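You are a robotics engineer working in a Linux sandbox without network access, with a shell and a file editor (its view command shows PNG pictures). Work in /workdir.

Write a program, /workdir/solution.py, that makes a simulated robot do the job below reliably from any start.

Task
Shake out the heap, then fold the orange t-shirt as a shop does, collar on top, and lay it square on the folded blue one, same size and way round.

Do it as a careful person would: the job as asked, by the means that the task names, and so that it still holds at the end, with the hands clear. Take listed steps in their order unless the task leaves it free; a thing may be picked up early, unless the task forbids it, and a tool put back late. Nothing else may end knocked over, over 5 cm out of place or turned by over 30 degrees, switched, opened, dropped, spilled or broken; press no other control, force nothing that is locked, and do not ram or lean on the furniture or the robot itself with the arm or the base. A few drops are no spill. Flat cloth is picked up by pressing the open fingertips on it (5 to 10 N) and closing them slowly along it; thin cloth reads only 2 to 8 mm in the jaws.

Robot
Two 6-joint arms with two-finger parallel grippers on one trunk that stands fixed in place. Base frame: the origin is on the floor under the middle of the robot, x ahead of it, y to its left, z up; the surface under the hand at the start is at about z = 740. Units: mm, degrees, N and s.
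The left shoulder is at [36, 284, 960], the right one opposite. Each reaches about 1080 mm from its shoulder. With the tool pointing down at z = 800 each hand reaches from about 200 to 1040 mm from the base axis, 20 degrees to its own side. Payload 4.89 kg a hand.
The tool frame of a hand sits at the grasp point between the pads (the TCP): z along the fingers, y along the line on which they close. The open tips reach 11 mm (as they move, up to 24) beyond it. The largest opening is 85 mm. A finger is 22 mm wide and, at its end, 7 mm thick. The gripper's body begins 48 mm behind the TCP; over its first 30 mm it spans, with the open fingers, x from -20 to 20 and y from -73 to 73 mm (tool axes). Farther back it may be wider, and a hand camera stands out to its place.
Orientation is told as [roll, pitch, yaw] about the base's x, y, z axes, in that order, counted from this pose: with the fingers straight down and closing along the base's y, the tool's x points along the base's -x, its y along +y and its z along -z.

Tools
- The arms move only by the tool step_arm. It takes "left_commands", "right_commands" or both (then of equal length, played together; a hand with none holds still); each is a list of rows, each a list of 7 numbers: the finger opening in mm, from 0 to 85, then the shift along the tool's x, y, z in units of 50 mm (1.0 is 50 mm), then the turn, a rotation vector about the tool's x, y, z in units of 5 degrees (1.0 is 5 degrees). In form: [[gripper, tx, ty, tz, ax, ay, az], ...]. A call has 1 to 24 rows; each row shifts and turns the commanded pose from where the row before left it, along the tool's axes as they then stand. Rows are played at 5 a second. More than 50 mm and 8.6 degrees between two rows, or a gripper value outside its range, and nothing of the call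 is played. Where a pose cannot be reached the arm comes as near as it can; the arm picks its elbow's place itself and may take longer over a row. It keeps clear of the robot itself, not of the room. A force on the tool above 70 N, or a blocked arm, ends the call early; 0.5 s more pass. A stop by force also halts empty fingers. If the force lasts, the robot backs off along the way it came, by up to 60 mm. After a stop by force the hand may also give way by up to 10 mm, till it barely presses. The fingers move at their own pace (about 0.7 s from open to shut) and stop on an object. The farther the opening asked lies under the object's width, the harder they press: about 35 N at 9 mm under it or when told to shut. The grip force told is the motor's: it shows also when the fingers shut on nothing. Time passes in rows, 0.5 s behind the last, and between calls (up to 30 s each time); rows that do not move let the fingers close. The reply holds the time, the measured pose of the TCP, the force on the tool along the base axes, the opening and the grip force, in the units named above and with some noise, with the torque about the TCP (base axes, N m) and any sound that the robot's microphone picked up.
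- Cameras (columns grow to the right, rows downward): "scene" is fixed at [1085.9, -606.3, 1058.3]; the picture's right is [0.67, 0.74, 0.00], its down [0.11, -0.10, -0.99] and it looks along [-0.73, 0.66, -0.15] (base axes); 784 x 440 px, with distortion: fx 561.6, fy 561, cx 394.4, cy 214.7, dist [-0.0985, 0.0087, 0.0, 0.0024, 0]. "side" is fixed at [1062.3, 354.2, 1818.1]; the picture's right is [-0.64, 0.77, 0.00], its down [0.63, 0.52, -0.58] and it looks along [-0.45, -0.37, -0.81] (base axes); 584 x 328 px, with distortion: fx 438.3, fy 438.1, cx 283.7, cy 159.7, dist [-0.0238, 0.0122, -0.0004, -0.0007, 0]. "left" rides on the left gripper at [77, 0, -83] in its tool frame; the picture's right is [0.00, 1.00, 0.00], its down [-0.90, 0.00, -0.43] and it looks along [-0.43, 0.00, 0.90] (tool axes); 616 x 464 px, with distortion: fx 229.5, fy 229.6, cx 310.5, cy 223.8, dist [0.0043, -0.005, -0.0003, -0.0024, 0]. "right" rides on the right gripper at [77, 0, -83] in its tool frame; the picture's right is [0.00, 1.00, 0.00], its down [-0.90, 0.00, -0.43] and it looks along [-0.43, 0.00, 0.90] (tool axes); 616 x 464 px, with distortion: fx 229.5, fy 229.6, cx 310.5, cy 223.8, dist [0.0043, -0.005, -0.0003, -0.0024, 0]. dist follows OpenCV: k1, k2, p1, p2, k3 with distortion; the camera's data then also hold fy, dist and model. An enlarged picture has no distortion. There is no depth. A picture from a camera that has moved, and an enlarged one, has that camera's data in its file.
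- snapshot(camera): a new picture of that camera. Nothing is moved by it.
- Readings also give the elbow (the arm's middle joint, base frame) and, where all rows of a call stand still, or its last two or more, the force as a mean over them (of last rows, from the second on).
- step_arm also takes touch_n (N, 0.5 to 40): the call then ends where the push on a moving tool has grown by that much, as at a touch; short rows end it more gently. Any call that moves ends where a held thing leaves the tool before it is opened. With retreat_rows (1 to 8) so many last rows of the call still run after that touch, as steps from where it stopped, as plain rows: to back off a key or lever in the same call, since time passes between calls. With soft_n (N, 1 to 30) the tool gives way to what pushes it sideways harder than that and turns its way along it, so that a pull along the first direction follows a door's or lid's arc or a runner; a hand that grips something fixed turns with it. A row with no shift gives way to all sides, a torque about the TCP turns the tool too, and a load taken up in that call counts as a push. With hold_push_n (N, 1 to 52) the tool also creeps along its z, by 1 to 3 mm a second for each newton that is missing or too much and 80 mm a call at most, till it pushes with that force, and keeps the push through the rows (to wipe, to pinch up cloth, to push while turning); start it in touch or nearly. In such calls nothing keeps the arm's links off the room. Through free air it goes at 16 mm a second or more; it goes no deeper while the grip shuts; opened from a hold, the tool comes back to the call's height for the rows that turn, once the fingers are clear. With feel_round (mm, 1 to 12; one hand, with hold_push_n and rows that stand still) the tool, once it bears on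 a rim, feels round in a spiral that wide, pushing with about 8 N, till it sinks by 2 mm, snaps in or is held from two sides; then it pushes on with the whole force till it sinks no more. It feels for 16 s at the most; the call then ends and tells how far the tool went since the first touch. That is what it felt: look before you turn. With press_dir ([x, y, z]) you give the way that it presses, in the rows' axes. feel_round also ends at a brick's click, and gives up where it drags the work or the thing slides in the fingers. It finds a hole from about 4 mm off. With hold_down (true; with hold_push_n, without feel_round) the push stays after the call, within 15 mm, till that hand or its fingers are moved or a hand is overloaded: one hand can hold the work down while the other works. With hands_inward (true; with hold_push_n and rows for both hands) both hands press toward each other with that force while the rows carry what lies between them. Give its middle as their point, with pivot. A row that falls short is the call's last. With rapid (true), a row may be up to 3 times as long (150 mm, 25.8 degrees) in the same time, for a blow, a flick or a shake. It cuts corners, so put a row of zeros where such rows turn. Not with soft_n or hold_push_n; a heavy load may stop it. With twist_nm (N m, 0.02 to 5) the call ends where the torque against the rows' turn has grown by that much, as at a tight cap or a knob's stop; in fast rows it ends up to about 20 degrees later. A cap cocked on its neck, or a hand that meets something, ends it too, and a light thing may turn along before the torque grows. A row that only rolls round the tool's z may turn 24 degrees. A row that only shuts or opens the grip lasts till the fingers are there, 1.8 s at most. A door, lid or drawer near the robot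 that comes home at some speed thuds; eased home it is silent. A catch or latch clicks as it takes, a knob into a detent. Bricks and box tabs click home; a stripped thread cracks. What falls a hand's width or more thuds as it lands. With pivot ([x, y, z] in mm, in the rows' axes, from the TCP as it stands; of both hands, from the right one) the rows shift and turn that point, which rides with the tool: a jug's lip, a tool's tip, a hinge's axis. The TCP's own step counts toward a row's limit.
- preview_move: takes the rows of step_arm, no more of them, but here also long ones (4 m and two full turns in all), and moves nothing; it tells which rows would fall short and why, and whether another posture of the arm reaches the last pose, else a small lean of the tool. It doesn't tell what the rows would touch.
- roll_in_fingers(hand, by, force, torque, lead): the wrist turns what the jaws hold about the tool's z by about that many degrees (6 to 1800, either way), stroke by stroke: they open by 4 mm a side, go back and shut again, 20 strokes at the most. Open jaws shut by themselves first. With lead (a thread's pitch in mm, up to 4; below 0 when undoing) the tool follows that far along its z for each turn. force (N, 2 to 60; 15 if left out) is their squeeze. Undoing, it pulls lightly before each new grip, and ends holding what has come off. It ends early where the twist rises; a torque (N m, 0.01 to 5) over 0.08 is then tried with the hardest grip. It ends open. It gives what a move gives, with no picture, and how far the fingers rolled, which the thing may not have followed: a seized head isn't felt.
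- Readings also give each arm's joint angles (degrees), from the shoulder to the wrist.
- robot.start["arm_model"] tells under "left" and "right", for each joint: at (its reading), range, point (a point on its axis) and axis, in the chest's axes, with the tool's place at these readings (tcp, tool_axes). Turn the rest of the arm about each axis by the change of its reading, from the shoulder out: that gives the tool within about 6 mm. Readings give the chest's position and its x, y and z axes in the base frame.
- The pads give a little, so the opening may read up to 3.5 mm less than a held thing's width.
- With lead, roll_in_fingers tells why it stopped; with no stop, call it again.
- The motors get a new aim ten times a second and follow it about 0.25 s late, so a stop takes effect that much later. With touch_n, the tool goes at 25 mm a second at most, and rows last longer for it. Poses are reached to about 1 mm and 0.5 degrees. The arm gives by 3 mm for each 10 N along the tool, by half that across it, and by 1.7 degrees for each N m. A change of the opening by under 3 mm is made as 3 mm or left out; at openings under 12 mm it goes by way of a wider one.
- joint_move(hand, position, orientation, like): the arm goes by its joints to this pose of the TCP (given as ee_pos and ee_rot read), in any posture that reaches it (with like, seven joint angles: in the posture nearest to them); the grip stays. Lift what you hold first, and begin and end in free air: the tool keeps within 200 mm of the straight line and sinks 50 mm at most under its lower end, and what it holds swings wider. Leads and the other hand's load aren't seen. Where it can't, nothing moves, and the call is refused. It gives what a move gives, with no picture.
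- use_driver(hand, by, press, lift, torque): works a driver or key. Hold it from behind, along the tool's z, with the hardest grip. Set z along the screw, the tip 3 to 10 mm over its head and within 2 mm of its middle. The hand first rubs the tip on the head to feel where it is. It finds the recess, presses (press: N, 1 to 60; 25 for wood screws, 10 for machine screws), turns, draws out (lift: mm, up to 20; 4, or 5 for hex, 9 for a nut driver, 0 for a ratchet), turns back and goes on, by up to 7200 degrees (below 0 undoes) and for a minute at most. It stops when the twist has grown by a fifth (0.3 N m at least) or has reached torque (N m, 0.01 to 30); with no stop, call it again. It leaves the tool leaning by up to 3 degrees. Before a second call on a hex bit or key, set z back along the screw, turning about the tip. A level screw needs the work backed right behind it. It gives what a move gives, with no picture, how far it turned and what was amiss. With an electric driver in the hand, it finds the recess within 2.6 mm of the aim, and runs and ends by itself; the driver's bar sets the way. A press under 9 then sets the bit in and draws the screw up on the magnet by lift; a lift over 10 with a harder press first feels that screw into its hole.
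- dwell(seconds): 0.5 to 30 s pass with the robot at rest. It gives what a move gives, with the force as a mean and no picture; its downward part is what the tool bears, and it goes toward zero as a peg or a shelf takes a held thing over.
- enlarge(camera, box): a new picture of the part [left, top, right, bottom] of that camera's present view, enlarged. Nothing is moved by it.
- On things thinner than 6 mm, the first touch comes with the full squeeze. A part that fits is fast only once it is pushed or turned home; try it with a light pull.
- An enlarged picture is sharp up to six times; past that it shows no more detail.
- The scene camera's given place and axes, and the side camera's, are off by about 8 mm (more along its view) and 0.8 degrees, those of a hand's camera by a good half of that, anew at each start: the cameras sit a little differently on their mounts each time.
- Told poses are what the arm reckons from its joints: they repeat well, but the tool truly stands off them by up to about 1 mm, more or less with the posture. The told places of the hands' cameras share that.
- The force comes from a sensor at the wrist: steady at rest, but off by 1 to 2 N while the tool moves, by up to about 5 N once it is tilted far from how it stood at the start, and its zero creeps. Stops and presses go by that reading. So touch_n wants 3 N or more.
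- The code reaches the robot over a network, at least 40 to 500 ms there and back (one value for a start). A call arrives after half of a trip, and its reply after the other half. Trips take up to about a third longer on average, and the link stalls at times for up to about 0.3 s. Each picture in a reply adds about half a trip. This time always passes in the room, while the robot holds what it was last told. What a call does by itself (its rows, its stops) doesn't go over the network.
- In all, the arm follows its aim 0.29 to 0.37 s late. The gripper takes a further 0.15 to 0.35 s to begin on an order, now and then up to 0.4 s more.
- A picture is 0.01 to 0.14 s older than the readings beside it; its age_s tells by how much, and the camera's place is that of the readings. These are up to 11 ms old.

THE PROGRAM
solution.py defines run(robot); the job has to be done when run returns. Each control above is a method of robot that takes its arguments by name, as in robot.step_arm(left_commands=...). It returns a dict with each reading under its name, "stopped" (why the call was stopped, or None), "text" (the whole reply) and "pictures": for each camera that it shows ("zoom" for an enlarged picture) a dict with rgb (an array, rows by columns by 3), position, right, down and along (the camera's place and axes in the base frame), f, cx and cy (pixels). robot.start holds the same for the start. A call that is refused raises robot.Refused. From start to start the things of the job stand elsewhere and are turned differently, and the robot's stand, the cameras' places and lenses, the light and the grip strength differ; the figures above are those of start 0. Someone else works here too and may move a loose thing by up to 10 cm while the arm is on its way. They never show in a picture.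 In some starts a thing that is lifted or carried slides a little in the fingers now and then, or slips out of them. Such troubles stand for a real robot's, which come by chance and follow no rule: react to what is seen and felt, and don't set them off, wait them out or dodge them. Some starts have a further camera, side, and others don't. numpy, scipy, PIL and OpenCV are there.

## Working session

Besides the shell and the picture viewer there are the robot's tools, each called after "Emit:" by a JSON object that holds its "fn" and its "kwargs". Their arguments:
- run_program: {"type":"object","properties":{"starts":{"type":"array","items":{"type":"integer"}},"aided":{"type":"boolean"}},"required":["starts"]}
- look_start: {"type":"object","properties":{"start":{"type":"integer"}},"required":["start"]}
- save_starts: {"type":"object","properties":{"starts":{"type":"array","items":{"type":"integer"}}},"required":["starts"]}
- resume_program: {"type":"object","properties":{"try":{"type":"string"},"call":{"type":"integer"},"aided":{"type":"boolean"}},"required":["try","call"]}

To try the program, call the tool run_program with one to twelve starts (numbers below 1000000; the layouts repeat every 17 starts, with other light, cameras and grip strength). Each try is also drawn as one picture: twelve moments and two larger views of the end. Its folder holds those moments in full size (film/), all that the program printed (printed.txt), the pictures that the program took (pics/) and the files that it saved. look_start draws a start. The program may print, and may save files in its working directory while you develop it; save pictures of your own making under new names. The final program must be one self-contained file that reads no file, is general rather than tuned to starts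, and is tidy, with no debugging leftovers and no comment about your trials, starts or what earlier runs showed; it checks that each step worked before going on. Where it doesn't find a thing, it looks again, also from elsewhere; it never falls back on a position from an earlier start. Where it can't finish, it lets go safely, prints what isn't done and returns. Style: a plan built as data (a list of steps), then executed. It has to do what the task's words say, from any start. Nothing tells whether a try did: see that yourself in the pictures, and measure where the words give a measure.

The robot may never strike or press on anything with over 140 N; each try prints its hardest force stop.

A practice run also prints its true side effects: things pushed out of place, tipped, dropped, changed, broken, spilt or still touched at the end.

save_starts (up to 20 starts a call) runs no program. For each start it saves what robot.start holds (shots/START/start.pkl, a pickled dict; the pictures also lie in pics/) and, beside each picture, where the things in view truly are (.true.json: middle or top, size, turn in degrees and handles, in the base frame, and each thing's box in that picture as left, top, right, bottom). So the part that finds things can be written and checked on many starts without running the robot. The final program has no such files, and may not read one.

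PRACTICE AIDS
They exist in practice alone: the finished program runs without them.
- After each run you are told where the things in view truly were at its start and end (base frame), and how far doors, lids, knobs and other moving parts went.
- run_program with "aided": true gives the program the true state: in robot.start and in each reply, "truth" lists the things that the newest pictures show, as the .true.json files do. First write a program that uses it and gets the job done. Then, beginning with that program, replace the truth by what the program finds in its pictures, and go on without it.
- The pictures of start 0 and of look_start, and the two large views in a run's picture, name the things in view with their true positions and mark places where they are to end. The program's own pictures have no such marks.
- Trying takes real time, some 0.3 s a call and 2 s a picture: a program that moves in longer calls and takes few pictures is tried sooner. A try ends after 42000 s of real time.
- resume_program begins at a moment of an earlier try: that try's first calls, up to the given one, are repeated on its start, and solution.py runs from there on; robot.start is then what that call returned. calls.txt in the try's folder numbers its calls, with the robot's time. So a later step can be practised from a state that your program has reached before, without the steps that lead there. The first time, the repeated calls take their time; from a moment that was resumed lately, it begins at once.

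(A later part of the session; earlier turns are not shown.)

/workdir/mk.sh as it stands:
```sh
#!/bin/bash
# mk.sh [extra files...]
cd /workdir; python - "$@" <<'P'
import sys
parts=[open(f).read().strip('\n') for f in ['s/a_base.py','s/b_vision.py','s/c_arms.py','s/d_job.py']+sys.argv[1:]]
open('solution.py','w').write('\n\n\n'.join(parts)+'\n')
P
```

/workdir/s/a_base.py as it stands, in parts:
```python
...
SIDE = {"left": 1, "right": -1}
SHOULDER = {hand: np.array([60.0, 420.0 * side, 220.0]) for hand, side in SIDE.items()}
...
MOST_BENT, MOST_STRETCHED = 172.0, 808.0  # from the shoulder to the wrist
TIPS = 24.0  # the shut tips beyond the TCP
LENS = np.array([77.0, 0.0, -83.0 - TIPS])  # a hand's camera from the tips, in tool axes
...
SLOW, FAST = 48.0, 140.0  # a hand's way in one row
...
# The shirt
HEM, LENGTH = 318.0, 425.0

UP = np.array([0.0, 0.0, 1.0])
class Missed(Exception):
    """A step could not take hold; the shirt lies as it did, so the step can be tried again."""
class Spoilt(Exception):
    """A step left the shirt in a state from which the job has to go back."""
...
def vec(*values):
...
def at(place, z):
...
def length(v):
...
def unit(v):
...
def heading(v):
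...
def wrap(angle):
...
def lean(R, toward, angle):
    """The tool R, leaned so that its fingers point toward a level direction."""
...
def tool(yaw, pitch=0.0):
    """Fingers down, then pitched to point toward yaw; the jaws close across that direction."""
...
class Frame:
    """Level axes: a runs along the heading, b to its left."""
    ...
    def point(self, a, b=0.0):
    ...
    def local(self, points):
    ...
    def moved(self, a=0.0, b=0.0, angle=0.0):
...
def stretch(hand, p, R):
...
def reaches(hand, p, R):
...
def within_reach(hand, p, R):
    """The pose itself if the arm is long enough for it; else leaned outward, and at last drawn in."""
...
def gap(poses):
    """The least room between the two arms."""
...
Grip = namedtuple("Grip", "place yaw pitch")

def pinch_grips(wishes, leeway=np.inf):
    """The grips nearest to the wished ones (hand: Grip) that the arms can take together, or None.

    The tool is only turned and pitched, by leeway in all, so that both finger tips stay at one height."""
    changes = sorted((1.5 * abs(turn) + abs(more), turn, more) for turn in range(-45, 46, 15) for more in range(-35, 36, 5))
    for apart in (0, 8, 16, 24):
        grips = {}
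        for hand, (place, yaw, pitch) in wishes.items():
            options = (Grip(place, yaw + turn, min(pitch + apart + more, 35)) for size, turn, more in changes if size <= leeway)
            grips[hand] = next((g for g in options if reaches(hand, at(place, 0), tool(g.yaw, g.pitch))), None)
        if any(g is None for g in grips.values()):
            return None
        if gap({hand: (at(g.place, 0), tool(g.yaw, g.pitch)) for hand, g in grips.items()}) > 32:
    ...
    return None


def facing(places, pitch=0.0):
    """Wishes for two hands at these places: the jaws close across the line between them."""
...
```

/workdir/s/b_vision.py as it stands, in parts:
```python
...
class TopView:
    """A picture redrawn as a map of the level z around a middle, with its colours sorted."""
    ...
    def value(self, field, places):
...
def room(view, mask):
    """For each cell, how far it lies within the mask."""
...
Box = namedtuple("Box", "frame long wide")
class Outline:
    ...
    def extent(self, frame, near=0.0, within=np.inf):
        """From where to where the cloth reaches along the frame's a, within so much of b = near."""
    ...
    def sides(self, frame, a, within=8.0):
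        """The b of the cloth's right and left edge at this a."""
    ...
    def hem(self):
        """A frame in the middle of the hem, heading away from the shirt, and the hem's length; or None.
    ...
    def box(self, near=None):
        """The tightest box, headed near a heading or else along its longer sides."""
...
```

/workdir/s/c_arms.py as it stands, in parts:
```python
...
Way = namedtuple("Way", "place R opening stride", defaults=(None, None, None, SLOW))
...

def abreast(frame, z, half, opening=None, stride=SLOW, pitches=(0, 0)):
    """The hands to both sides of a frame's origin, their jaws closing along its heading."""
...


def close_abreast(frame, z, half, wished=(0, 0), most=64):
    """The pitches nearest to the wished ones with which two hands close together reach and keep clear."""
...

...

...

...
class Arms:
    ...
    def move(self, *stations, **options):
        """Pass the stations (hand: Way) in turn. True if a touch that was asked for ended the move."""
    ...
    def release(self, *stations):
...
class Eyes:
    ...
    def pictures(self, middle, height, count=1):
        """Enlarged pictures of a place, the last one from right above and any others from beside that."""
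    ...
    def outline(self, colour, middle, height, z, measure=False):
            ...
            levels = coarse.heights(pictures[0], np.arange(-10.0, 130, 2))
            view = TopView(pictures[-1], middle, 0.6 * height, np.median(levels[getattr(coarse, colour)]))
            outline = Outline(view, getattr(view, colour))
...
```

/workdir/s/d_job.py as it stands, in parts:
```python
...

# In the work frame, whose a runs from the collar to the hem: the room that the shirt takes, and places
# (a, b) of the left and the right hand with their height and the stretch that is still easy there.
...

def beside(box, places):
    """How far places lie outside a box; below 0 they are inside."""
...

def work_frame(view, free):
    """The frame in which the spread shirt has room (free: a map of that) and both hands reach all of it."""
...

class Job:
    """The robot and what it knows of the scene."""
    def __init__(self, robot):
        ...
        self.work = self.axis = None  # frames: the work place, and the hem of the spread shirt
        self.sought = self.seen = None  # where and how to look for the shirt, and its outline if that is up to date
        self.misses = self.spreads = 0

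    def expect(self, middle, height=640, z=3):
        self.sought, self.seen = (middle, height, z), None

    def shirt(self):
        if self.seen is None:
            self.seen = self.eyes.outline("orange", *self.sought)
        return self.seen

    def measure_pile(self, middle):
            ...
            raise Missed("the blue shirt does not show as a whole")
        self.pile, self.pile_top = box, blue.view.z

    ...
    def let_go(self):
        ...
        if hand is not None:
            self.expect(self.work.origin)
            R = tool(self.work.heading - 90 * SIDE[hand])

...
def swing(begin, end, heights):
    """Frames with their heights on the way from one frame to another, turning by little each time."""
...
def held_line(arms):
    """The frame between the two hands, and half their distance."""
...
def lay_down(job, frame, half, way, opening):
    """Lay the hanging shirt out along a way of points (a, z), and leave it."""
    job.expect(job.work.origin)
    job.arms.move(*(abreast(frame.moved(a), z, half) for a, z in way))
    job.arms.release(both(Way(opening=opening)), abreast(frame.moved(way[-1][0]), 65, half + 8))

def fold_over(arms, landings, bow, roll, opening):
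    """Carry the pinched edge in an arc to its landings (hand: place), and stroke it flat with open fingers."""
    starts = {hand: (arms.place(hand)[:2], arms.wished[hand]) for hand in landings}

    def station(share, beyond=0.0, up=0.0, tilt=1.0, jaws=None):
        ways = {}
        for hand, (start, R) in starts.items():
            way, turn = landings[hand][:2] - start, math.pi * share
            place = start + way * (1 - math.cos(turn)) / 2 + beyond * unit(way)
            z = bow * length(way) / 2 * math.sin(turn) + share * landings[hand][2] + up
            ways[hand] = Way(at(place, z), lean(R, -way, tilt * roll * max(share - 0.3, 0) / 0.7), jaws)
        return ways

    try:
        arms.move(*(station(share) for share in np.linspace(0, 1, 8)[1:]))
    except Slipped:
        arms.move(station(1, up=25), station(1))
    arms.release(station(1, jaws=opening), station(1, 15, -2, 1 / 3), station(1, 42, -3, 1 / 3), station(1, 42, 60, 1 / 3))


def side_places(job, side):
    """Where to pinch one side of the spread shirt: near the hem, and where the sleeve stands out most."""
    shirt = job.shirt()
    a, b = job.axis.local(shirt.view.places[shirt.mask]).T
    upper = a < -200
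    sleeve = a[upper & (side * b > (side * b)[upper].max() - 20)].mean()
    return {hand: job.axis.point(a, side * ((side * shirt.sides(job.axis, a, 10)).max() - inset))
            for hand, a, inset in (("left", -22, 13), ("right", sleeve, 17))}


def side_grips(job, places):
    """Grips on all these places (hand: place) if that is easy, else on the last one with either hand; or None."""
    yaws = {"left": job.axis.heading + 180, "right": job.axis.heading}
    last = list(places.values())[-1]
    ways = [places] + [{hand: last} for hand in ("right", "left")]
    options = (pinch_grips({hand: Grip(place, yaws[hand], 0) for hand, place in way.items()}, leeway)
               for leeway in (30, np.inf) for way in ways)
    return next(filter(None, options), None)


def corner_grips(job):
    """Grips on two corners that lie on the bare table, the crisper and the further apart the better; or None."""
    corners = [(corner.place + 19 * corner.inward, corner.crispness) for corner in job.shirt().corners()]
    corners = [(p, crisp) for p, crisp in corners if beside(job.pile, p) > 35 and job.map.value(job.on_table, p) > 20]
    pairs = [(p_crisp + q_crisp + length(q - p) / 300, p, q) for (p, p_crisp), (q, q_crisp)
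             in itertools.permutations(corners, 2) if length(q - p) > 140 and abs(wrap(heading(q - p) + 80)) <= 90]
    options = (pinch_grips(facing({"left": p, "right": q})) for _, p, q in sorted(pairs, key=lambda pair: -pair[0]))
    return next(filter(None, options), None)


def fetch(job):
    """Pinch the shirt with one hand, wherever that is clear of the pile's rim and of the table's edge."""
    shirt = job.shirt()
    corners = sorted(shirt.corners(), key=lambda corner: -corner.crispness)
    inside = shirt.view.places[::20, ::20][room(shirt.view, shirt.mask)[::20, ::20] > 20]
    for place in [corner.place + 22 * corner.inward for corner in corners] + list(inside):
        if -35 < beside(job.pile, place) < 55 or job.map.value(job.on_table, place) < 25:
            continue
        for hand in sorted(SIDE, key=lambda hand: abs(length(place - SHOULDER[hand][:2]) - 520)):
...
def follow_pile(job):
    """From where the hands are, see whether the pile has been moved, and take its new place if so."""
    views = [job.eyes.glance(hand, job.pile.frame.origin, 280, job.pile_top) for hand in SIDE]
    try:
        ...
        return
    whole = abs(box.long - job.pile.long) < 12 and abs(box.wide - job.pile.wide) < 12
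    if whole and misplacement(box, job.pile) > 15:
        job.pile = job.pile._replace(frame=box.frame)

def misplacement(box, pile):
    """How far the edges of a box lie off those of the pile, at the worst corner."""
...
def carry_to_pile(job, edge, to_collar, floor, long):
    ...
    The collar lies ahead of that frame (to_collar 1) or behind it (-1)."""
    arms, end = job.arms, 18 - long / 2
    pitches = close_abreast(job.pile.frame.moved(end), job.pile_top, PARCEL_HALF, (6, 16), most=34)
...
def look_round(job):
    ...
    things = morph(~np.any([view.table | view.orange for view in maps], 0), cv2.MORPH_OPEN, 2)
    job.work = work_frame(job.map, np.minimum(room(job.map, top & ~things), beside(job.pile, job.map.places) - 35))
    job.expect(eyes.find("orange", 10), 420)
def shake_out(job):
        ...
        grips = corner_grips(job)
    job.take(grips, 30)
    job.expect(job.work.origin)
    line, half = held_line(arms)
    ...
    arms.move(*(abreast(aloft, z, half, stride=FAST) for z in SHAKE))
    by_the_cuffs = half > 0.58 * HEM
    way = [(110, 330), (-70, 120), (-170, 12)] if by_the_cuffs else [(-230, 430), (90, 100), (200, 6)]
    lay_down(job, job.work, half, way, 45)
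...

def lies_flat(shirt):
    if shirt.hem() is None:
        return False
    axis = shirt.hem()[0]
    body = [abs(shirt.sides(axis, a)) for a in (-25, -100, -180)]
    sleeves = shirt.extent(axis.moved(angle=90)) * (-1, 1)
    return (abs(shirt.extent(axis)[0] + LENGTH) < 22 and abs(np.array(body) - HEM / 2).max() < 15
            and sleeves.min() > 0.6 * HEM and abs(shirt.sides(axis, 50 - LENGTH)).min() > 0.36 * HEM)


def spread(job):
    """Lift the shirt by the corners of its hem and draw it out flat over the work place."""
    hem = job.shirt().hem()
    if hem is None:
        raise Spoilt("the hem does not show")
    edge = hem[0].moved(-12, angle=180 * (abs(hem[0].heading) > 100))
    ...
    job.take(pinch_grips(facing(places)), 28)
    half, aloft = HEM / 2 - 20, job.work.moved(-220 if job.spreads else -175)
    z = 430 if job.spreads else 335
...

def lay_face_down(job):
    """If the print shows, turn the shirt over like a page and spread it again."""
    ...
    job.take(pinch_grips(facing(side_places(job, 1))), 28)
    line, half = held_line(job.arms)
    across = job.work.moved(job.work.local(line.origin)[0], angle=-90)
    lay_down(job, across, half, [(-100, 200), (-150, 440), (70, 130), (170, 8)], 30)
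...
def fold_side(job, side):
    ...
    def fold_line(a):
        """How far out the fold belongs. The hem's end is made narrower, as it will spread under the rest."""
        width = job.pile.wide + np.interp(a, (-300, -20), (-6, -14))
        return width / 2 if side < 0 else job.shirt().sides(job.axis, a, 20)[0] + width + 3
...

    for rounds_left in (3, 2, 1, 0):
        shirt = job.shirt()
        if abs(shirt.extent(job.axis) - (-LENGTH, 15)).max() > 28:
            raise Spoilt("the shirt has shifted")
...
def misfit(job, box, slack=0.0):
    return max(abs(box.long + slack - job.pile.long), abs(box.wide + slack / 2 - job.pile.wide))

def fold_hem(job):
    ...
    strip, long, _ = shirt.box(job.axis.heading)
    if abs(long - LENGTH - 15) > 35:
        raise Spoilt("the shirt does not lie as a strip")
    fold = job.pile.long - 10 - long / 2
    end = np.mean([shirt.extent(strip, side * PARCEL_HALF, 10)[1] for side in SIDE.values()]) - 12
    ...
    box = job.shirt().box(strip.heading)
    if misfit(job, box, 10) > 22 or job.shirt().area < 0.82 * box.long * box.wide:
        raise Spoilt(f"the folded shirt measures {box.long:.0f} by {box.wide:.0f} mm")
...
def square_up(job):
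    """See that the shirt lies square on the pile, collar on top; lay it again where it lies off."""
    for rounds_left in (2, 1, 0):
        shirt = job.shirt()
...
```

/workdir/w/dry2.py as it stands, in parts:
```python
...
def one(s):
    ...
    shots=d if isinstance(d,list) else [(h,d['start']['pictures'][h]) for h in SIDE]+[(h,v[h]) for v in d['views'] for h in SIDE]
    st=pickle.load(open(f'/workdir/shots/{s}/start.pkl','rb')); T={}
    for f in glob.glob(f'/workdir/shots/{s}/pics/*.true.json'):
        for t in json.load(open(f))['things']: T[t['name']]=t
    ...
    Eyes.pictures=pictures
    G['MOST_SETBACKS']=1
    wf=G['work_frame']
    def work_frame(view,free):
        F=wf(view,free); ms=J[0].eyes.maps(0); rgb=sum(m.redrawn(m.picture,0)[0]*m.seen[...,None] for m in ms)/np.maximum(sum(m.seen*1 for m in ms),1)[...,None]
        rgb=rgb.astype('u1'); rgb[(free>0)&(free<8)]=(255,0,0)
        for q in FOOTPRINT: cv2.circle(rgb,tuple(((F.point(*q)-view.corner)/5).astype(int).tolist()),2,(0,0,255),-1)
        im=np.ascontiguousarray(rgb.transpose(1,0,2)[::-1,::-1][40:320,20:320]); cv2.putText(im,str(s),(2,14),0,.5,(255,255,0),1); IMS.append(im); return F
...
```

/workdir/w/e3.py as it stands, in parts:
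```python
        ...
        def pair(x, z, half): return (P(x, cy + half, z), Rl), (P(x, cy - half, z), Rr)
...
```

View /workdir/w/o.jpg

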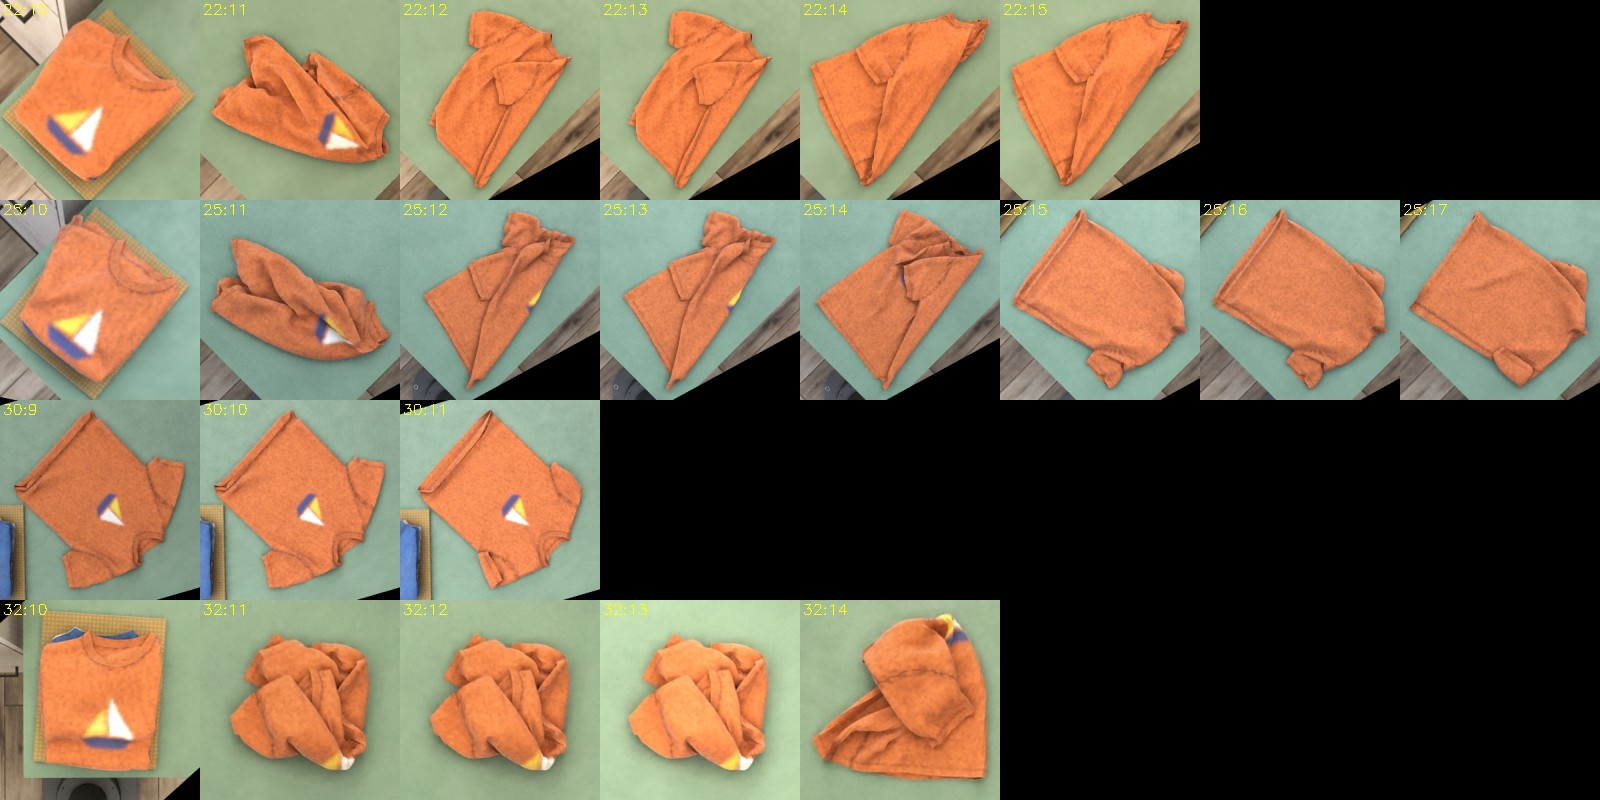

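```bash
cd /workdir; python - <<'E'
def edit(p,pairs):
    s=open(p).read()
    for a,b in pairs:
        if isinstance(a,tuple):
            i=s.index(a[0]); j=s.index(a[1],i); s=s[:i]+b+s[j:]
        else:
            assert a in s,a; s=s.replace(a,b)
    open(p,'w').write(s)
open('w/ed.py','w').write('''def edit(p,pairs):
    s=open(p).read()
    for a,b in pairs:
        if isinstance(a,tuple):
            i=s.index(a[0]); j=s.index(a[1],i); s=s[:i]+b+s[j:]
        else:
            assert a in s,a; s=s.replace(a,b)
    open(p,'w').write(s)
''')
edit('s/a_base.py',[(('def pinch_grips','def facing'),'''def pinch_grips(wishes):
    """The grips nearest to the wished ones (hand: Grip) that the arms can take together, or None.

    The tool is only turned and pitched, so that both finger tips stay at one height."""
    changes = sorted(itertools.product(range(-90, 91, 15), range(-48, 37, 4)),
                     key=lambda change: math.hypot(change[0] / 2.5, change[1]))
    for apart in (0, 8, 16, 24):
        grips = {}
        for hand, (place, yaw, pitch) in wishes.items():
            options = (Grip(place, yaw + turn, min(pitch + apart + more, MOST_PITCH)) for turn, more in changes)
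            grips[hand] = next((g for g in options if reaches(hand, at(place, 0), tool(g.yaw, g.pitch))), None)
        if any(g is None for g in grips.values()):
            return None
        if gap({hand: (at(g.place, 0), tool(g.yaw, g.pitch)) for hand, g in grips.items()}) > 32:
            return grips
    return None


'''),
('TIPS = 24.0','MOST_PITCH = 36  # beyond this, the camera under a pitched hand meets the table\nTIPS = 24.0'),
('HEM, LENGTH = 318.0, 425.0','HEM, LENGTH = 318.0, 425.0\nSOFT_EDGE = 5.5  # a folded shirt is rounded, and shows so much smaller on each side than it is')])
edit('s/c_arms.py',[(('def abreast','def close_abreast'),'''def abreast(frame, z, half, opening=None, stride=SLOW, pitches=None):
    """The hands to both sides of a frame's origin, their jaws closing along its heading.

    Unless pitches are given, they stand as upright as the room between the arms allows."""
    for option in [pitches] if pitches else [(pitch, pitch) for pitch in range(0, 31, 6)]:
        ways = {hand: Way(at(frame.point(0, side * half), z), tool(frame.heading - 90 * side, pitch), opening, stride)
                for (hand, side), pitch in zip(SIDE.items(), option)}
        if pitches or gap({hand: within_reach(hand, way.place, way.R) for hand, way in ways.items()}) > 42:
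            break
    return ways


'''),
('''view = TopView(pictures[-1], middle, 0.6 * height, np.median''','''view = TopView(pictures[-1], middle, 0.6 * height, np.median''')])
edit('s/d_job.py',[
(('# In the work frame','def beside'),'''# In the work frame, whose a runs from the collar to the hem: the outline (a, b) of the spread shirt,
# the places of its cuffs when it is first laid down, and where the left and the right hand pinch it.
FOOTPRINT = np.array([(a, side * b) for side in (1, -1) for a, b in
                      [(208, 0), (208, 162), (0, 162), (-55, 225), (-120, 235), (-170, 180), (-222, 60)]], float)
CUFFS = vec((-170, 228), (-170, -228))
PINCHES = [((180, 145), (-105, 220)), ((180, -145), (-105, -220)), ((195, 63), (195, -63))]


def awkwardness(frame):
    total = (frame.heading - 45) ** 2 / 10
    for left, right in PINCHES:
        for hand, grip in facing({"left": frame.point(*left), "right": frame.point(*right)}).items():
            s = stretch(hand, at(grip.place, 0), tool(grip.yaw))
            total += (s - np.clip(s, 300, 770)) ** 2 / 100
    return total


'''),
(('def work_frame','class Job'),'''def work_frame(view, free, pile):
    """The frame in which the spread shirt has room (free: a map of that) and both hands reach all of it."""
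    options = []
    for origin in view.places[::2, ::2][(free[::2, ::2] > 160) & (view.places[::2, ::2, 0] < 800)]:
        for angle in range(30, 60, 5):
            frame = Frame(origin, angle)
            outline, cuffs = (origin + points @ np.array([frame.ahead, frame.left]) for points in (FOOTPRINT, CUFFS))
            margin = min(view.value(free, outline).min(), beside(pile, np.vstack([outline, cuffs])).min() - 25)
            if margin > 4:
                options.append((max(35 - margin, 0) ** 2 / 15 + awkwardness(frame), frame))
    if not options:
        raise Missed("the table has no room for the shirt")
    return min(options, key=lambda option: option[0])[1]


'''),
('np.minimum(room(job.map, top & ~things), beside(job.pile, job.map.places) - 35))','room(job.map, top & ~things), job.pile)'),
('''    job.work = work_frame(''','''    things &= beside(job.pile, job.map.places) > 50
    job.work = work_frame('''),
('self.misses = self.spreads = 0','self.by_the_cuffs = False  # whether the shirt was last laid down by its cuffs\n        self.misses = 0'),
('self.pile, self.pile_top = box, blue.view.z','self.pile = Box(box.frame, box.long + 2 * SOFT_EDGE, box.wide + 2 * SOFT_EDGE)\n        self.pile_top = blue.view.z + SOFT_EDGE'),
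('job.pile.frame.origin, 280, job.pile_top)','job.pile.frame.origin, 280, job.pile_top - SOFT_EDGE)'),
('''    whole = abs(box.long - job.pile.long) < 12 and abs(box.wide - job.pile.wide) < 12
    if whole and misplacement(box, job.pile) > 15:
        job.pile = job.pile._replace(frame=box.frame)''','''    now = job.pile._replace(frame=box.frame)
    if misfit(job, box, 2 * SOFT_EDGE) < 10 and misplacement(now, job.pile) > 15:
        job.pile = now'''),
('abs(box.wide + slack / 2 - job.pile.wide)','abs(box.wide + slack - job.pile.wide)'),
('''    def expect(self, middle, height=640, z=3):
        self.sought, self.seen = (middle, height, z), None
''','''    def expect(self, middle, height=640, z=3):
        self.sought, self.seen = (middle, height, z), None

    def lift_off(self):
        """The whole shirt is about to leave its place, for the work place."""
        self.axis, self.by_the_cuffs = None, False
        self.expect(self.work.origin)
'''),
('''            self.expect(self.work.origin)
            R =''','''            self.lift_off()
            R ='''),
('''    job.expect(job.work.origin)
    job.arms.move(*(abreast(frame''','''    job.arms.move(*(abreast(frame'''),
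(('def fold_over','def side_places'),'''def fold_over(arms, landings, bow, roll, opening):
    """Carry the pinched edge in an arc to its landings (hand: place), and stroke it flat with open fingers.

    If a hand loses the cloth on the way up, the other one lays its part back."""
    starts = {hand: (arms.place(hand)[:2], arms.wished[hand]) for hand in landings}

    def station(share, beyond=0.0, up=0.0, roll=roll, jaws=None):
        ways = {}
        for hand, (start, R) in starts.items():
            way, turn = landings[hand][:2] - start, math.pi * share
            place = start + way * (1 - math.cos(turn)) / 2 + beyond * unit(way)
            z = bow * length(way) / 2 * math.sin(turn) + share * landings[hand][2] + up
            rolled = math.degrees(math.asin(-R[:2, 2] @ unit(way)))
            ways[hand] = Way(at(place, z), lean(R, -way, (roll - rolled) * max(share - 0.3, 0) / 0.7), jaws)
        return ways

    try:
        arms.move(*(station(k / 8) for k in range(1, 6)))
    except Slipped:
        arms.move(station(2 / 8), station(1 / 8), station(0, up=5))
        arms.release(station(0, up=5, jaws=30), station(0, up=60))
        raise Missed("the cloth slipped out of the fingers") from None
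    try:
        arms.move(*(station(k / 8) for k in range(6, 9)))
    except Slipped:
        arms.move(station(1))
    stroke = [station(1, beyond, up, roll / 3) for beyond, up in ((15, -2), (42, -3), (42, 60))]
    arms.release(station(1, jaws=opening), *stroke)


'''),
(('def side_grips','def fetch'),'''def side_grips(job, places):
    """Grips on all these places (hand: place) at once, or else on the last one with either hand; or None."""
    yaws = {"left": job.axis.heading + 180, "right": job.axis.heading}
    ways = [places] + [{hand: list(places.values())[-1]} for hand in ("right", "left")]
    options = (pinch_grips({hand: Grip(place, yaws[hand], 0) for hand, place in way.items()}) for way in ways)
    return next(filter(None, options), None)


def corner_grips(job):
    """Grips on two corners that lie on the bare table, or None.

    The cuffs are best, where they can be told; else the crisper and the further apart the better."""
    shirt = job.shirt()
    axis = job.axis or (shirt.hem() or [None])[0]

    def merit(corner):
        a, b = axis.local(corner.place) if axis else (0, 0)
        return corner.crispness + 2 * (a < -200 and abs(b) > 0.58 * HEM)

    corners = [(corner.place + 19 * corner.inward, merit(corner)) for corner in shirt.corners()]
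    corners = [(p, merit) for p, merit in corners if beside(job.pile, p) > 30 and job.map.value(job.on_table, p) > 10]
    pairs = [(p_merit + q_merit + length(q - p) / 300, p, q) for (p, p_merit), (q, q_merit)
             in itertools.permutations(corners, 2) if length(q - p) > 140 and abs(wrap(heading(q - p) + 80)) <= 90]
    options = (pinch_grips(facing({"left": p, "right": q})) for _, p, q in sorted(pairs, key=lambda pair: -pair[0]))
    return next(filter(None, options), None)


'''),
('most=34','most=MOST_PITCH'),
('job.arms, 18 - long / 2','job.arms, 22 - long / 2'),
('''    job.take(grips, 30)
    job.expect(job.work.origin)''','''    job.take(grips, 30)
    job.lift_off()'''),
('    by_the_cuffs = half','    job.by_the_cuffs = half'),('if by_the_cuffs','if job.by_the_cuffs'),
(('def lies_flat','def spread'),'''def lies_flat(shirt):
    """Whether the shirt shows its full width from the hem to the shoulders, and the dip of its neck."""
    if shirt.hem() is None:
        return False
    axis = shirt.hem()[0]
    top = shirt.extent(axis)[0]
    if not LENGTH - 40 < -top < LENGTH + 20:
        return False
    body, arms, shoulders = (abs(vec(*(shirt.sides(axis, a) for a in stations)))
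                             for stations in ((-25, -100, -170), (top + 110, top + 160), (top + 55,)))
    return (abs(body - HEM / 2).max() < 15 and arms.min() > HEM / 2 - 15 and shoulders.min() > 0.36 * HEM
            and shirt.extent(axis, 0, 10)[0] > top + 7)


'''),
(('    half, aloft = HEM / 2 - 20','def lay_face_down'),'''    a, z = (-175, 335) if job.by_the_cuffs and abs(wrap(edge.heading - job.work.heading)) < 30 else (-220, 430)
    job.lift_off()
    job.arms.move(*(abreast(*way, HEM / 2 - 20) for way in swing(edge, job.work.moved(a), (60, z))))
    lay_down(job, job.work, HEM / 2 - 20, [(90, 100), (200, 4)], 30)
    if not lies_flat(job.shirt()):
        raise Spoilt("the shirt does not lie flat")
    job.axis = job.shirt().hem()[0]
    job.top = job.shirt().extent(job.axis)[0]


'''),
('''        self.sought = self.seen = None''','''        self.top = None  # the a of the collar in the hem's frame
        self.sought = self.seen = None'''),
('''    line, half = held_line(job.arms)
    across''','''    job.lift_off()
    line, half = held_line(job.arms)
    across'''),
('(-300, -20), (-6, -14))','(-300, -20), (-9, -18))'),
('(-LENGTH, 15)).max() > 28','(job.top, 15)).max() > 25'),
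('for rounds_left in (3, 2, 1, 0)','for rounds_left in (2, 1, 0)'),
('if abs(long - LENGTH - 15) > 35','if abs(long + job.top - 15) > 30'),
('fold = job.pile.long - 10 - long / 2','fold = job.pile.long - 5 - long / 2'),
('misfit(job, box, 10) > 22','misfit(job, box, 8) > 22'),
])
E
./mk.sh; sed -i 's/def work_frame(view,free):/def work_frame(view,free,pile):/; s/F=wf(view,free)/F=wf(view,free,pile)/; s/rgb\[(free>0)&(free<8)\]/rgb[(free>0)\&(free<8)|(abs(beside(pile,view.places))<3)]/' w/dry2.py
sed -i "s#st=pickle.load(open(f'/workdir/shots/{s}/start.pkl','rb')); T={}#st=pickle.load(open(f'/workdir/shots/{s%17}/start.pkl','rb')); T={}; st['pictures'].update(shots[:2])#; s#glob.glob(f'/workdir/shots/{s}/pics#glob.glob(f'/workdir/shots/{s%17}/pics#" w/dry2.py
python - <<'E'
p='/workdir/w/dry2.py'; s=open(p).read()
s=s.replace("    G['MOST_SETBACKS']=1","""    G['MOST_SETBACKS']=1
    take=Job.take
    def take_(job,grips,*a):
        if rob.stage in (0,2,4,5): print('   ',rob.stage,grips and {h:(round(length(g.place-SHOULDER[h][:2])),round(wrap(g.yaw-job.work.heading)),g.pitch) for h,g in grips.items()},end='')
        take(job,grips,*a)
    Job.take=take_""",1)
open(p,'w').write(s)
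E
python w/dry2.py 0 2 3 4 5 8 10 11 30 15 16 7 2>&1 | grep -v "find blue" | sed 's/The shirt lies.*//; s/.left.: //g; s/.right.: //g' | cut -c1-330
```

```text
0
  heap [746. -13.] [742.0, -9.0, 772.0] work [ 540. -130.] 45 awk 0
    0 {(773, -150, 0.0), (713, 30, 0.0)}    2 {(883, 179, 0), (569, -1, 0)}fold in the near side: the fold lies 21 mm off
    4 {(821, 176, 0.0), (394, -4, 0.0)}shake out the heap: the hem does not show yet
Not done: shake out the heap, spread the shirt, lay it face down, fold in the far side, fold in the near side, fold up the hem, lay it on the pile, square it up
  done 106 50 cpu 4 {}
2
  heap [ 624. -129.] [621.0, -122.0, 772.0] work [570. -90.] 45 awk 0
    0 {(682, -111, 0.0), (629, 69, 0.0)}    2 {(885, 179, 0), (604, -1, 0)}fold in the near side: the fold lies 21 mm off
    4 {(825, 176, 0.0), (436, -4, 0.0)}shake out the heap: the hem does not show yet
Not done: shake out the heap, spread the shirt, lay it face down, fold in the far side, fold in the near side, fold up the hem, lay it on the pile, square it up
  done 106 50 cpu 4 {}
3
  heap [627. -53.] [626.0, -50.0, 772.0] work [610. -30.] 45 awk 1
    0 {(641, -110, 0.0), (661, 70, 0.0)}    2 {(889, 179, 0), (656, -1, 0)}fold in the near side: the fold lies 21 mm off
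    4 {(833, 176, 0.0), (497, -4, 0.0)}shake out the heap: the hem does not show yet
Not done: shake out the heap, spread the shirt, lay it face down, fold in the far side, fold in the near side, fold up the hem, lay it on the pile, square it up
  done 105 50 cpu 4 {}
4
  heap [782. -70.] [776.0, -64.0, 772.0] work [670. -50.] 35 awk 111
    0 {(764, -87, 0.0), (821, 93, 0.0)}    2 {(973, 149, -16), (668, -1, 0)}fold in the near side: the fold lies 21 mm off
    4 {(784, -162, 0.0), (526, 18, 0.0)}shake out the heap: the hem does not show yet
Not done: shake out the heap, spread the shirt, lay it face down, fold in the far side, fold in the near side, fold up the hem, lay it on the pile, square it up
  done 106 50 cpu 3 {}
5
  heap [830. -90.] [826.0, -89.0, 772.0] work [630. -80.] 55 awk 17
    0 {(867, -150, 0.0), (779, 30, 0.0)}    2 {(904, 179, 0), (705, -1, 0)}fold in the near side: the fold lies 21 mm off
    4 {(680, -162, 0.0), (521, 18, 0.0)}shake out the heap: the hem does not show yet
Not done: shake out the heap, spread the shirt, lay it face down, fold in the far side, fold in the near side, fold up the hem, lay it on the pile, square it up
  done 105 50 cpu 3 {}
8
  heap [ 769. -102.] [767.0, -97.0, 772.0] work [ 600. -110.] 55 awk 12
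    0 {(807, -141, 0.0), (738, 39, 0.0)}    2 {(893, 179, 0), (671, -1, 0)}fold in the near side: the fold lies 21 mm off
    4 {(666, -162, 0.0), (484, 18, 0.0)}shake out the heap: the hem does not show yet
Not done: shake out the heap, spread the shirt, lay it face down, fold in the far side, fold in the near side, fold up the hem, lay it on the pile, square it up
  done 105 50 cpu 3 {}
10
  heap [556. -82.] [556.0, -78.0, 772.0] work [ 540. -120.] 45 awk 0
    0 {(606, -115, 0.0), (575, 65, 0.0)}    2 {(877, 179, 0), (570, -1, 0)}fold in the near side: the fold lies 21 mm off
    4 {(815, 176, 0.0), (398, -4, 0.0)}shake out the heap: the hem does not show yet
Not done: shake out the heap, spread the shirt, lay it face down, fold in the far side, fold in the near side, fold up the hem, lay it on the pile, square it up
  done 105 50 cpu 4 {}
11
  heap [ 605. -210.] [603.0, -207.0, 772.0] work [ 570. -160.] 50 awk 13
    0 {(727, -111, 0.0), (599, 69, 0.0)}    2 {(911, 179, 0), (616, -1, 0)}fold in the near side: the fold lies 21 mm off
    4 {(846, 176, 0.0), (429, -4, 0.0)}shake out the heap: the hem does not show yet
Not done: shake out the heap, spread the shirt, lay it face down, fold in the far side, fold in the near side, fold up the hem, lay it on the pile, square it up
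  done 106 50 cpu 4 {}
30
  heap [ 682. -182.] [679.0, -181.0, 772.0] work [ 680. -140.] 50 awk 133
    0 {(770, -124, 0.0), (654, 56, 0.0)}    2 {(992, 134, -24), (727, -1, 0)}fold in the near side: the fold lies 21 mm off
    4 {(930, 161, -8.0), (541, -4, 0.0)}shake out the heap: the hem does not show yet
Not done: shake out the heap, spread the shirt, lay it face down, fold in the far side, fold in the near side, fold up the hem, lay it on the pile, square it up
  done 107 50 cpu 3 {}
15
  heap [ 690. -356.] [688.0, -353.0, 772.0] work [ 630. -280.] 55 awk 221
    0 {(895, -102, 0.0), (696, 78, 0.0)}    2 {(1014, -121, 28), (696, -1, 0)}fold in the near side: the fold lies 21 mm off
    4 {(783, -162, 0.0), (499, 18, 0.0)}shake out the heap: the hem does not show yet
Not done: shake out the heap, spread the shirt, lay it face down, fold in the far side, fold in the near side, fold up the hem, lay it on the pile, square it up
  done 107 50 cpu 3 {(0, 16): (3, (11, 586, 662)), (1, 17): (1, (7, 578, 726)), (4, 45): (3, (11, 585, 663)), (5, 46): (1, (7, 577, 727))}
16
  heap [800.  16.] [790.0, 21.0, 772.0] work [610.   0.] 45 awk 3
    0 {(795, -145, 0.0), (778, 35, 0.0)}    2 {(875, 179, 0), (664, -1, 0)}fold in the near side: the fold lies 21 mm off
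    4 {(821, 176, 0.0), (511, -4, 0.0)}shake out the heap: the hem does not show yet
Not done: shake out the heap, spread the shirt, lay it face down, fold in the far side, fold in the near side, fold up the hem, lay it on the pile, square it up
  done 105 50 cpu 3 {}
7
  heap [ 772. -101.] [768.0, -96.0, 772.0] work [ 570. -100.] 45 awk 2
    0 {(837, -151, 0.0), (705, 29, 0.0)}    2 {(891, 179, 0), (602, -1, 0)}fold in the near side: the fold lies 21 mm off
    4 {(830, 176, 0.0), (433, -4, 0.0)}shake out the heap: the hem does not show yet
Not done: shake out the heap, spread the shirt, lay it face down, fold in the far side, fold in the near side, fold up the hem, lay it on the pile, square it up
  done 106 50 cpu 3 {}
```

```bash
cd /workdir && wc -l s/*.py && cat s/a_base.py
```

```text
  198 s/a_base.py
  226 s/b_vision.py
  245 s/c_arms.py
  478 s/d_job.py
   49 s/z_debug.py
 1196 total
"""Shake out the orange t-shirt, fold it as a shop does and lay it square on the folded blue one.

The job is the list PLAN at the end of this file. Each step looks at the shirt, moves it with both
hands and checks the outcome. Lengths are in mm and angles in degrees; heights count from the table
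top, and a hand's place is that of its shut finger tips.
"""
import contextlib
import itertools
import math
from collections import namedtuple

import cv2
import numpy as np
from scipy.optimize import least_squares
from scipy.spatial.transform import Rotation

# The robot
SIDE = {"left": 1, "right": -1}
SHOULDER = {hand: np.array([60.0, 420.0 * side, 220.0]) for hand, side in SIDE.items()}
UPPER_ARM, FOREARM, WRIST_OFFSET, WRIST, HAND = 425.0, 392.0, 127.0, 100.0, 266.0
MOST_BENT, MOST_STRETCHED = 172.0, 808.0  # from the shoulder to the wrist
MOST_PITCH = 36  # beyond this, the camera under a pitched hand meets the table
TIPS = 24.0  # the shut tips beyond the TCP
LENS = np.array([77.0, 0.0, -83.0 - TIPS])  # a hand's camera from the tips, in tool axes
CLEAR_ROWS = 258  # further down, the fingers stand in a hand camera's picture
OPEN, SHUT, EMPTY = 85.0, 0.0, 0.8  # openings; cloth in the jaws reads more than EMPTY
SLOW, FAST = 48.0, 140.0  # a hand's way in one row
TABLE = 740.0  # the table's height over the floor, until it has been felt

# The shirt
HEM, LENGTH = 318.0, 425.0
SOFT_EDGE = 5.5  # a folded shirt is rounded, and shows so much smaller on each side than it is

UP = np.array([0.0, 0.0, 1.0])


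class Missed(Exception):
    """A step could not take hold; the shirt lies as it did, so the step can be tried again."""


class Spoilt(Exception):
    """A step left the shirt in a state from which the job has to go back."""


class Slipped(Spoilt):
    """A hand has lost the cloth."""


# ---------------------------------------------------------------- geometry

def vec(*values):
    return np.array(values, float)


def at(place, z):
    return vec(place[0], place[1], z)


def length(v):
    return float(np.linalg.norm(v))


def unit(v):
    return v / np.maximum(np.linalg.norm(v, axis=-1, keepdims=True), 1e-9)


def along(angle):
    return vec(math.cos(math.radians(angle)), math.sin(math.radians(angle)))


def heading(v):
    return math.degrees(math.atan2(v[1], v[0]))


def wrap(angle):
    return (angle + 180) % 360 - 180


def turned(rotation_vector):
    return cv2.Rodrigues(np.radians(rotation_vector))[0]


def turn_between(R, S):
    return Rotation.from_matrix(R.T @ S).as_rotvec(degrees=True)


def lean(R, toward, angle):
    """The tool R, leaned so that its fingers point toward a level direction."""
    return turned(angle * unit(vec(toward[1], -toward[0], 0))) @ R


def tool(yaw, pitch=0.0):
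    """Fingers down, then pitched to point toward yaw; the jaws close across that direction."""
    return lean(turned(yaw * UP) @ np.diag([-1.0, 1.0, -1.0]), along(yaw), pitch)


class Frame:
    """Level axes: a runs along the heading, b to its left."""

    def __init__(self, origin, angle):
        self.origin, self.heading = np.array(origin[:2], float), wrap(angle)
        self.ahead, self.left = along(angle), along(angle + 90)

    def point(self, a, b=0.0):
        return self.origin + a * self.ahead + b * self.left

    def local(self, points):
        return (points - self.origin) @ np.array([self.ahead, self.left]).T

    def moved(self, a=0.0, b=0.0, angle=0.0):
        return Frame(self.point(a, b), self.heading + angle)


# ---------------------------------------------------------------- what the arms can reach

def wrist_of(hand, p, R):
    """From the shoulder: the wrist's middle, its knuckle, and the normal of the arm's plane."""
    w = p - HAND * R[:, 2] - SHOULDER[hand]
    angle = math.atan2(w[1], w[0]) + SIDE[hand] * math.asin(min(WRIST_OFFSET / math.hypot(w[0], w[1]), 1))
    nx, ny = -math.sin(angle), math.cos(angle)
    x, y, z = R[:, 2]
    return w, w - WRIST * unit(vec(-z * ny, z * nx, x * ny - y * nx)), vec(nx, ny, 0)


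def stretch(hand, p, R):
    _, knuckle, normal = wrist_of(hand, p, R)
    return length(knuckle + SIDE[hand] * WRIST_OFFSET * normal)


def reaches(hand, p, R):
    w, knuckle, _ = wrist_of(hand, p, R)
    within_last_joint = unit(w - knuckle) @ R[:, 0] < math.cos(math.radians(12))
    return within_last_joint and MOST_BENT <= stretch(hand, p, R) <= MOST_STRETCHED


def within_reach(hand, p, R):
    """The pose itself if the arm is long enough for it; else leaned outward, and at last drawn in."""
    outward = unit(at(p - SHOULDER[hand], 0))
    best = (np.inf, R)
    for angle in range(66):
        S = lean(R, outward, angle)
        excess = stretch(hand, p, S) - MOST_STRETCHED
        if excess <= 0:
            return p, S
        best = min(best, (excess, S), key=lambda option: option[0])
    return p - best[0] * outward, best[1]


def arm_spheres(hand, p, R):
    w, knuckle, normal = wrist_of(hand, p, R)
    inward, ahead = -SIDE[hand] * normal, np.cross(normal, UP)
    end = knuckle - WRIST_OFFSET * inward
    d = length(end)
    bend = math.acos(np.clip((UPPER_ARM ** 2 + d * d - FOREARM ** 2) / (2 * UPPER_ARM * d), -1, 1))
    rise = math.atan2(end[2], end @ ahead) + bend
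    elbow = UPPER_ARM * (math.cos(rise) * ahead + math.sin(rise) * UP)
    lens = p + R @ LENS - SHOULDER[hand]
    links = [(138 * inward, elbow + 138 * inward, 60), (elbow, end, 48), (end, knuckle, 52), (knuckle, w, 52),
             (w, w + 190 * R[:, 2], 48), (lens, lens, 35)]
    middles = np.vstack([np.linspace(a, b, 6) for a, b, _ in links])
    return SHOULDER[hand] + middles, np.repeat([radius for _, _, radius in links], 6)


def gap(poses):
    """The least room between the two arms."""
    if len(poses) < 2:
        return np.inf
    (p, r), (q, s) = (arm_spheres(hand, *poses[hand][:2]) for hand in SIDE)
    return float((np.linalg.norm(p[:, None] - q, axis=2) - r[:, None] - s).min())


Grip = namedtuple("Grip", "place yaw pitch")


def pinch_grips(wishes):
    """The grips nearest to the wished ones (hand: Grip) that the arms can take together, or None.

    The tool is only turned and pitched, so that both finger tips stay at one height."""
    changes = sorted(itertools.product(range(-90, 91, 15), range(-48, 37, 4)),
                     key=lambda change: math.hypot(change[0] / 2.5, change[1]))
    for apart in (0, 8, 16, 24):
        grips = {}
        for hand, (place, yaw, pitch) in wishes.items():
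            options = (Grip(place, yaw + turn, min(pitch + apart + more, MOST_PITCH)) for turn, more in changes)
            grips[hand] = next((g for g in options if reaches(hand, at(place, 0), tool(g.yaw, g.pitch))), None)
        if any(g is None for g in grips.values()):
            return None
        if gap({hand: (at(g.place, 0), tool(g.yaw, g.pitch)) for hand, g in grips.items()}) > 32:
            return grips
    return None


def facing(places, pitch=0.0):
    """Wishes for two hands at these places: the jaws close across the line between them."""
    yaw = heading(places["right"] - places["left"])
    return {"left": Grip(places["left"], yaw, pitch), "right": Grip(places["right"], yaw + 180, pitch)}
```

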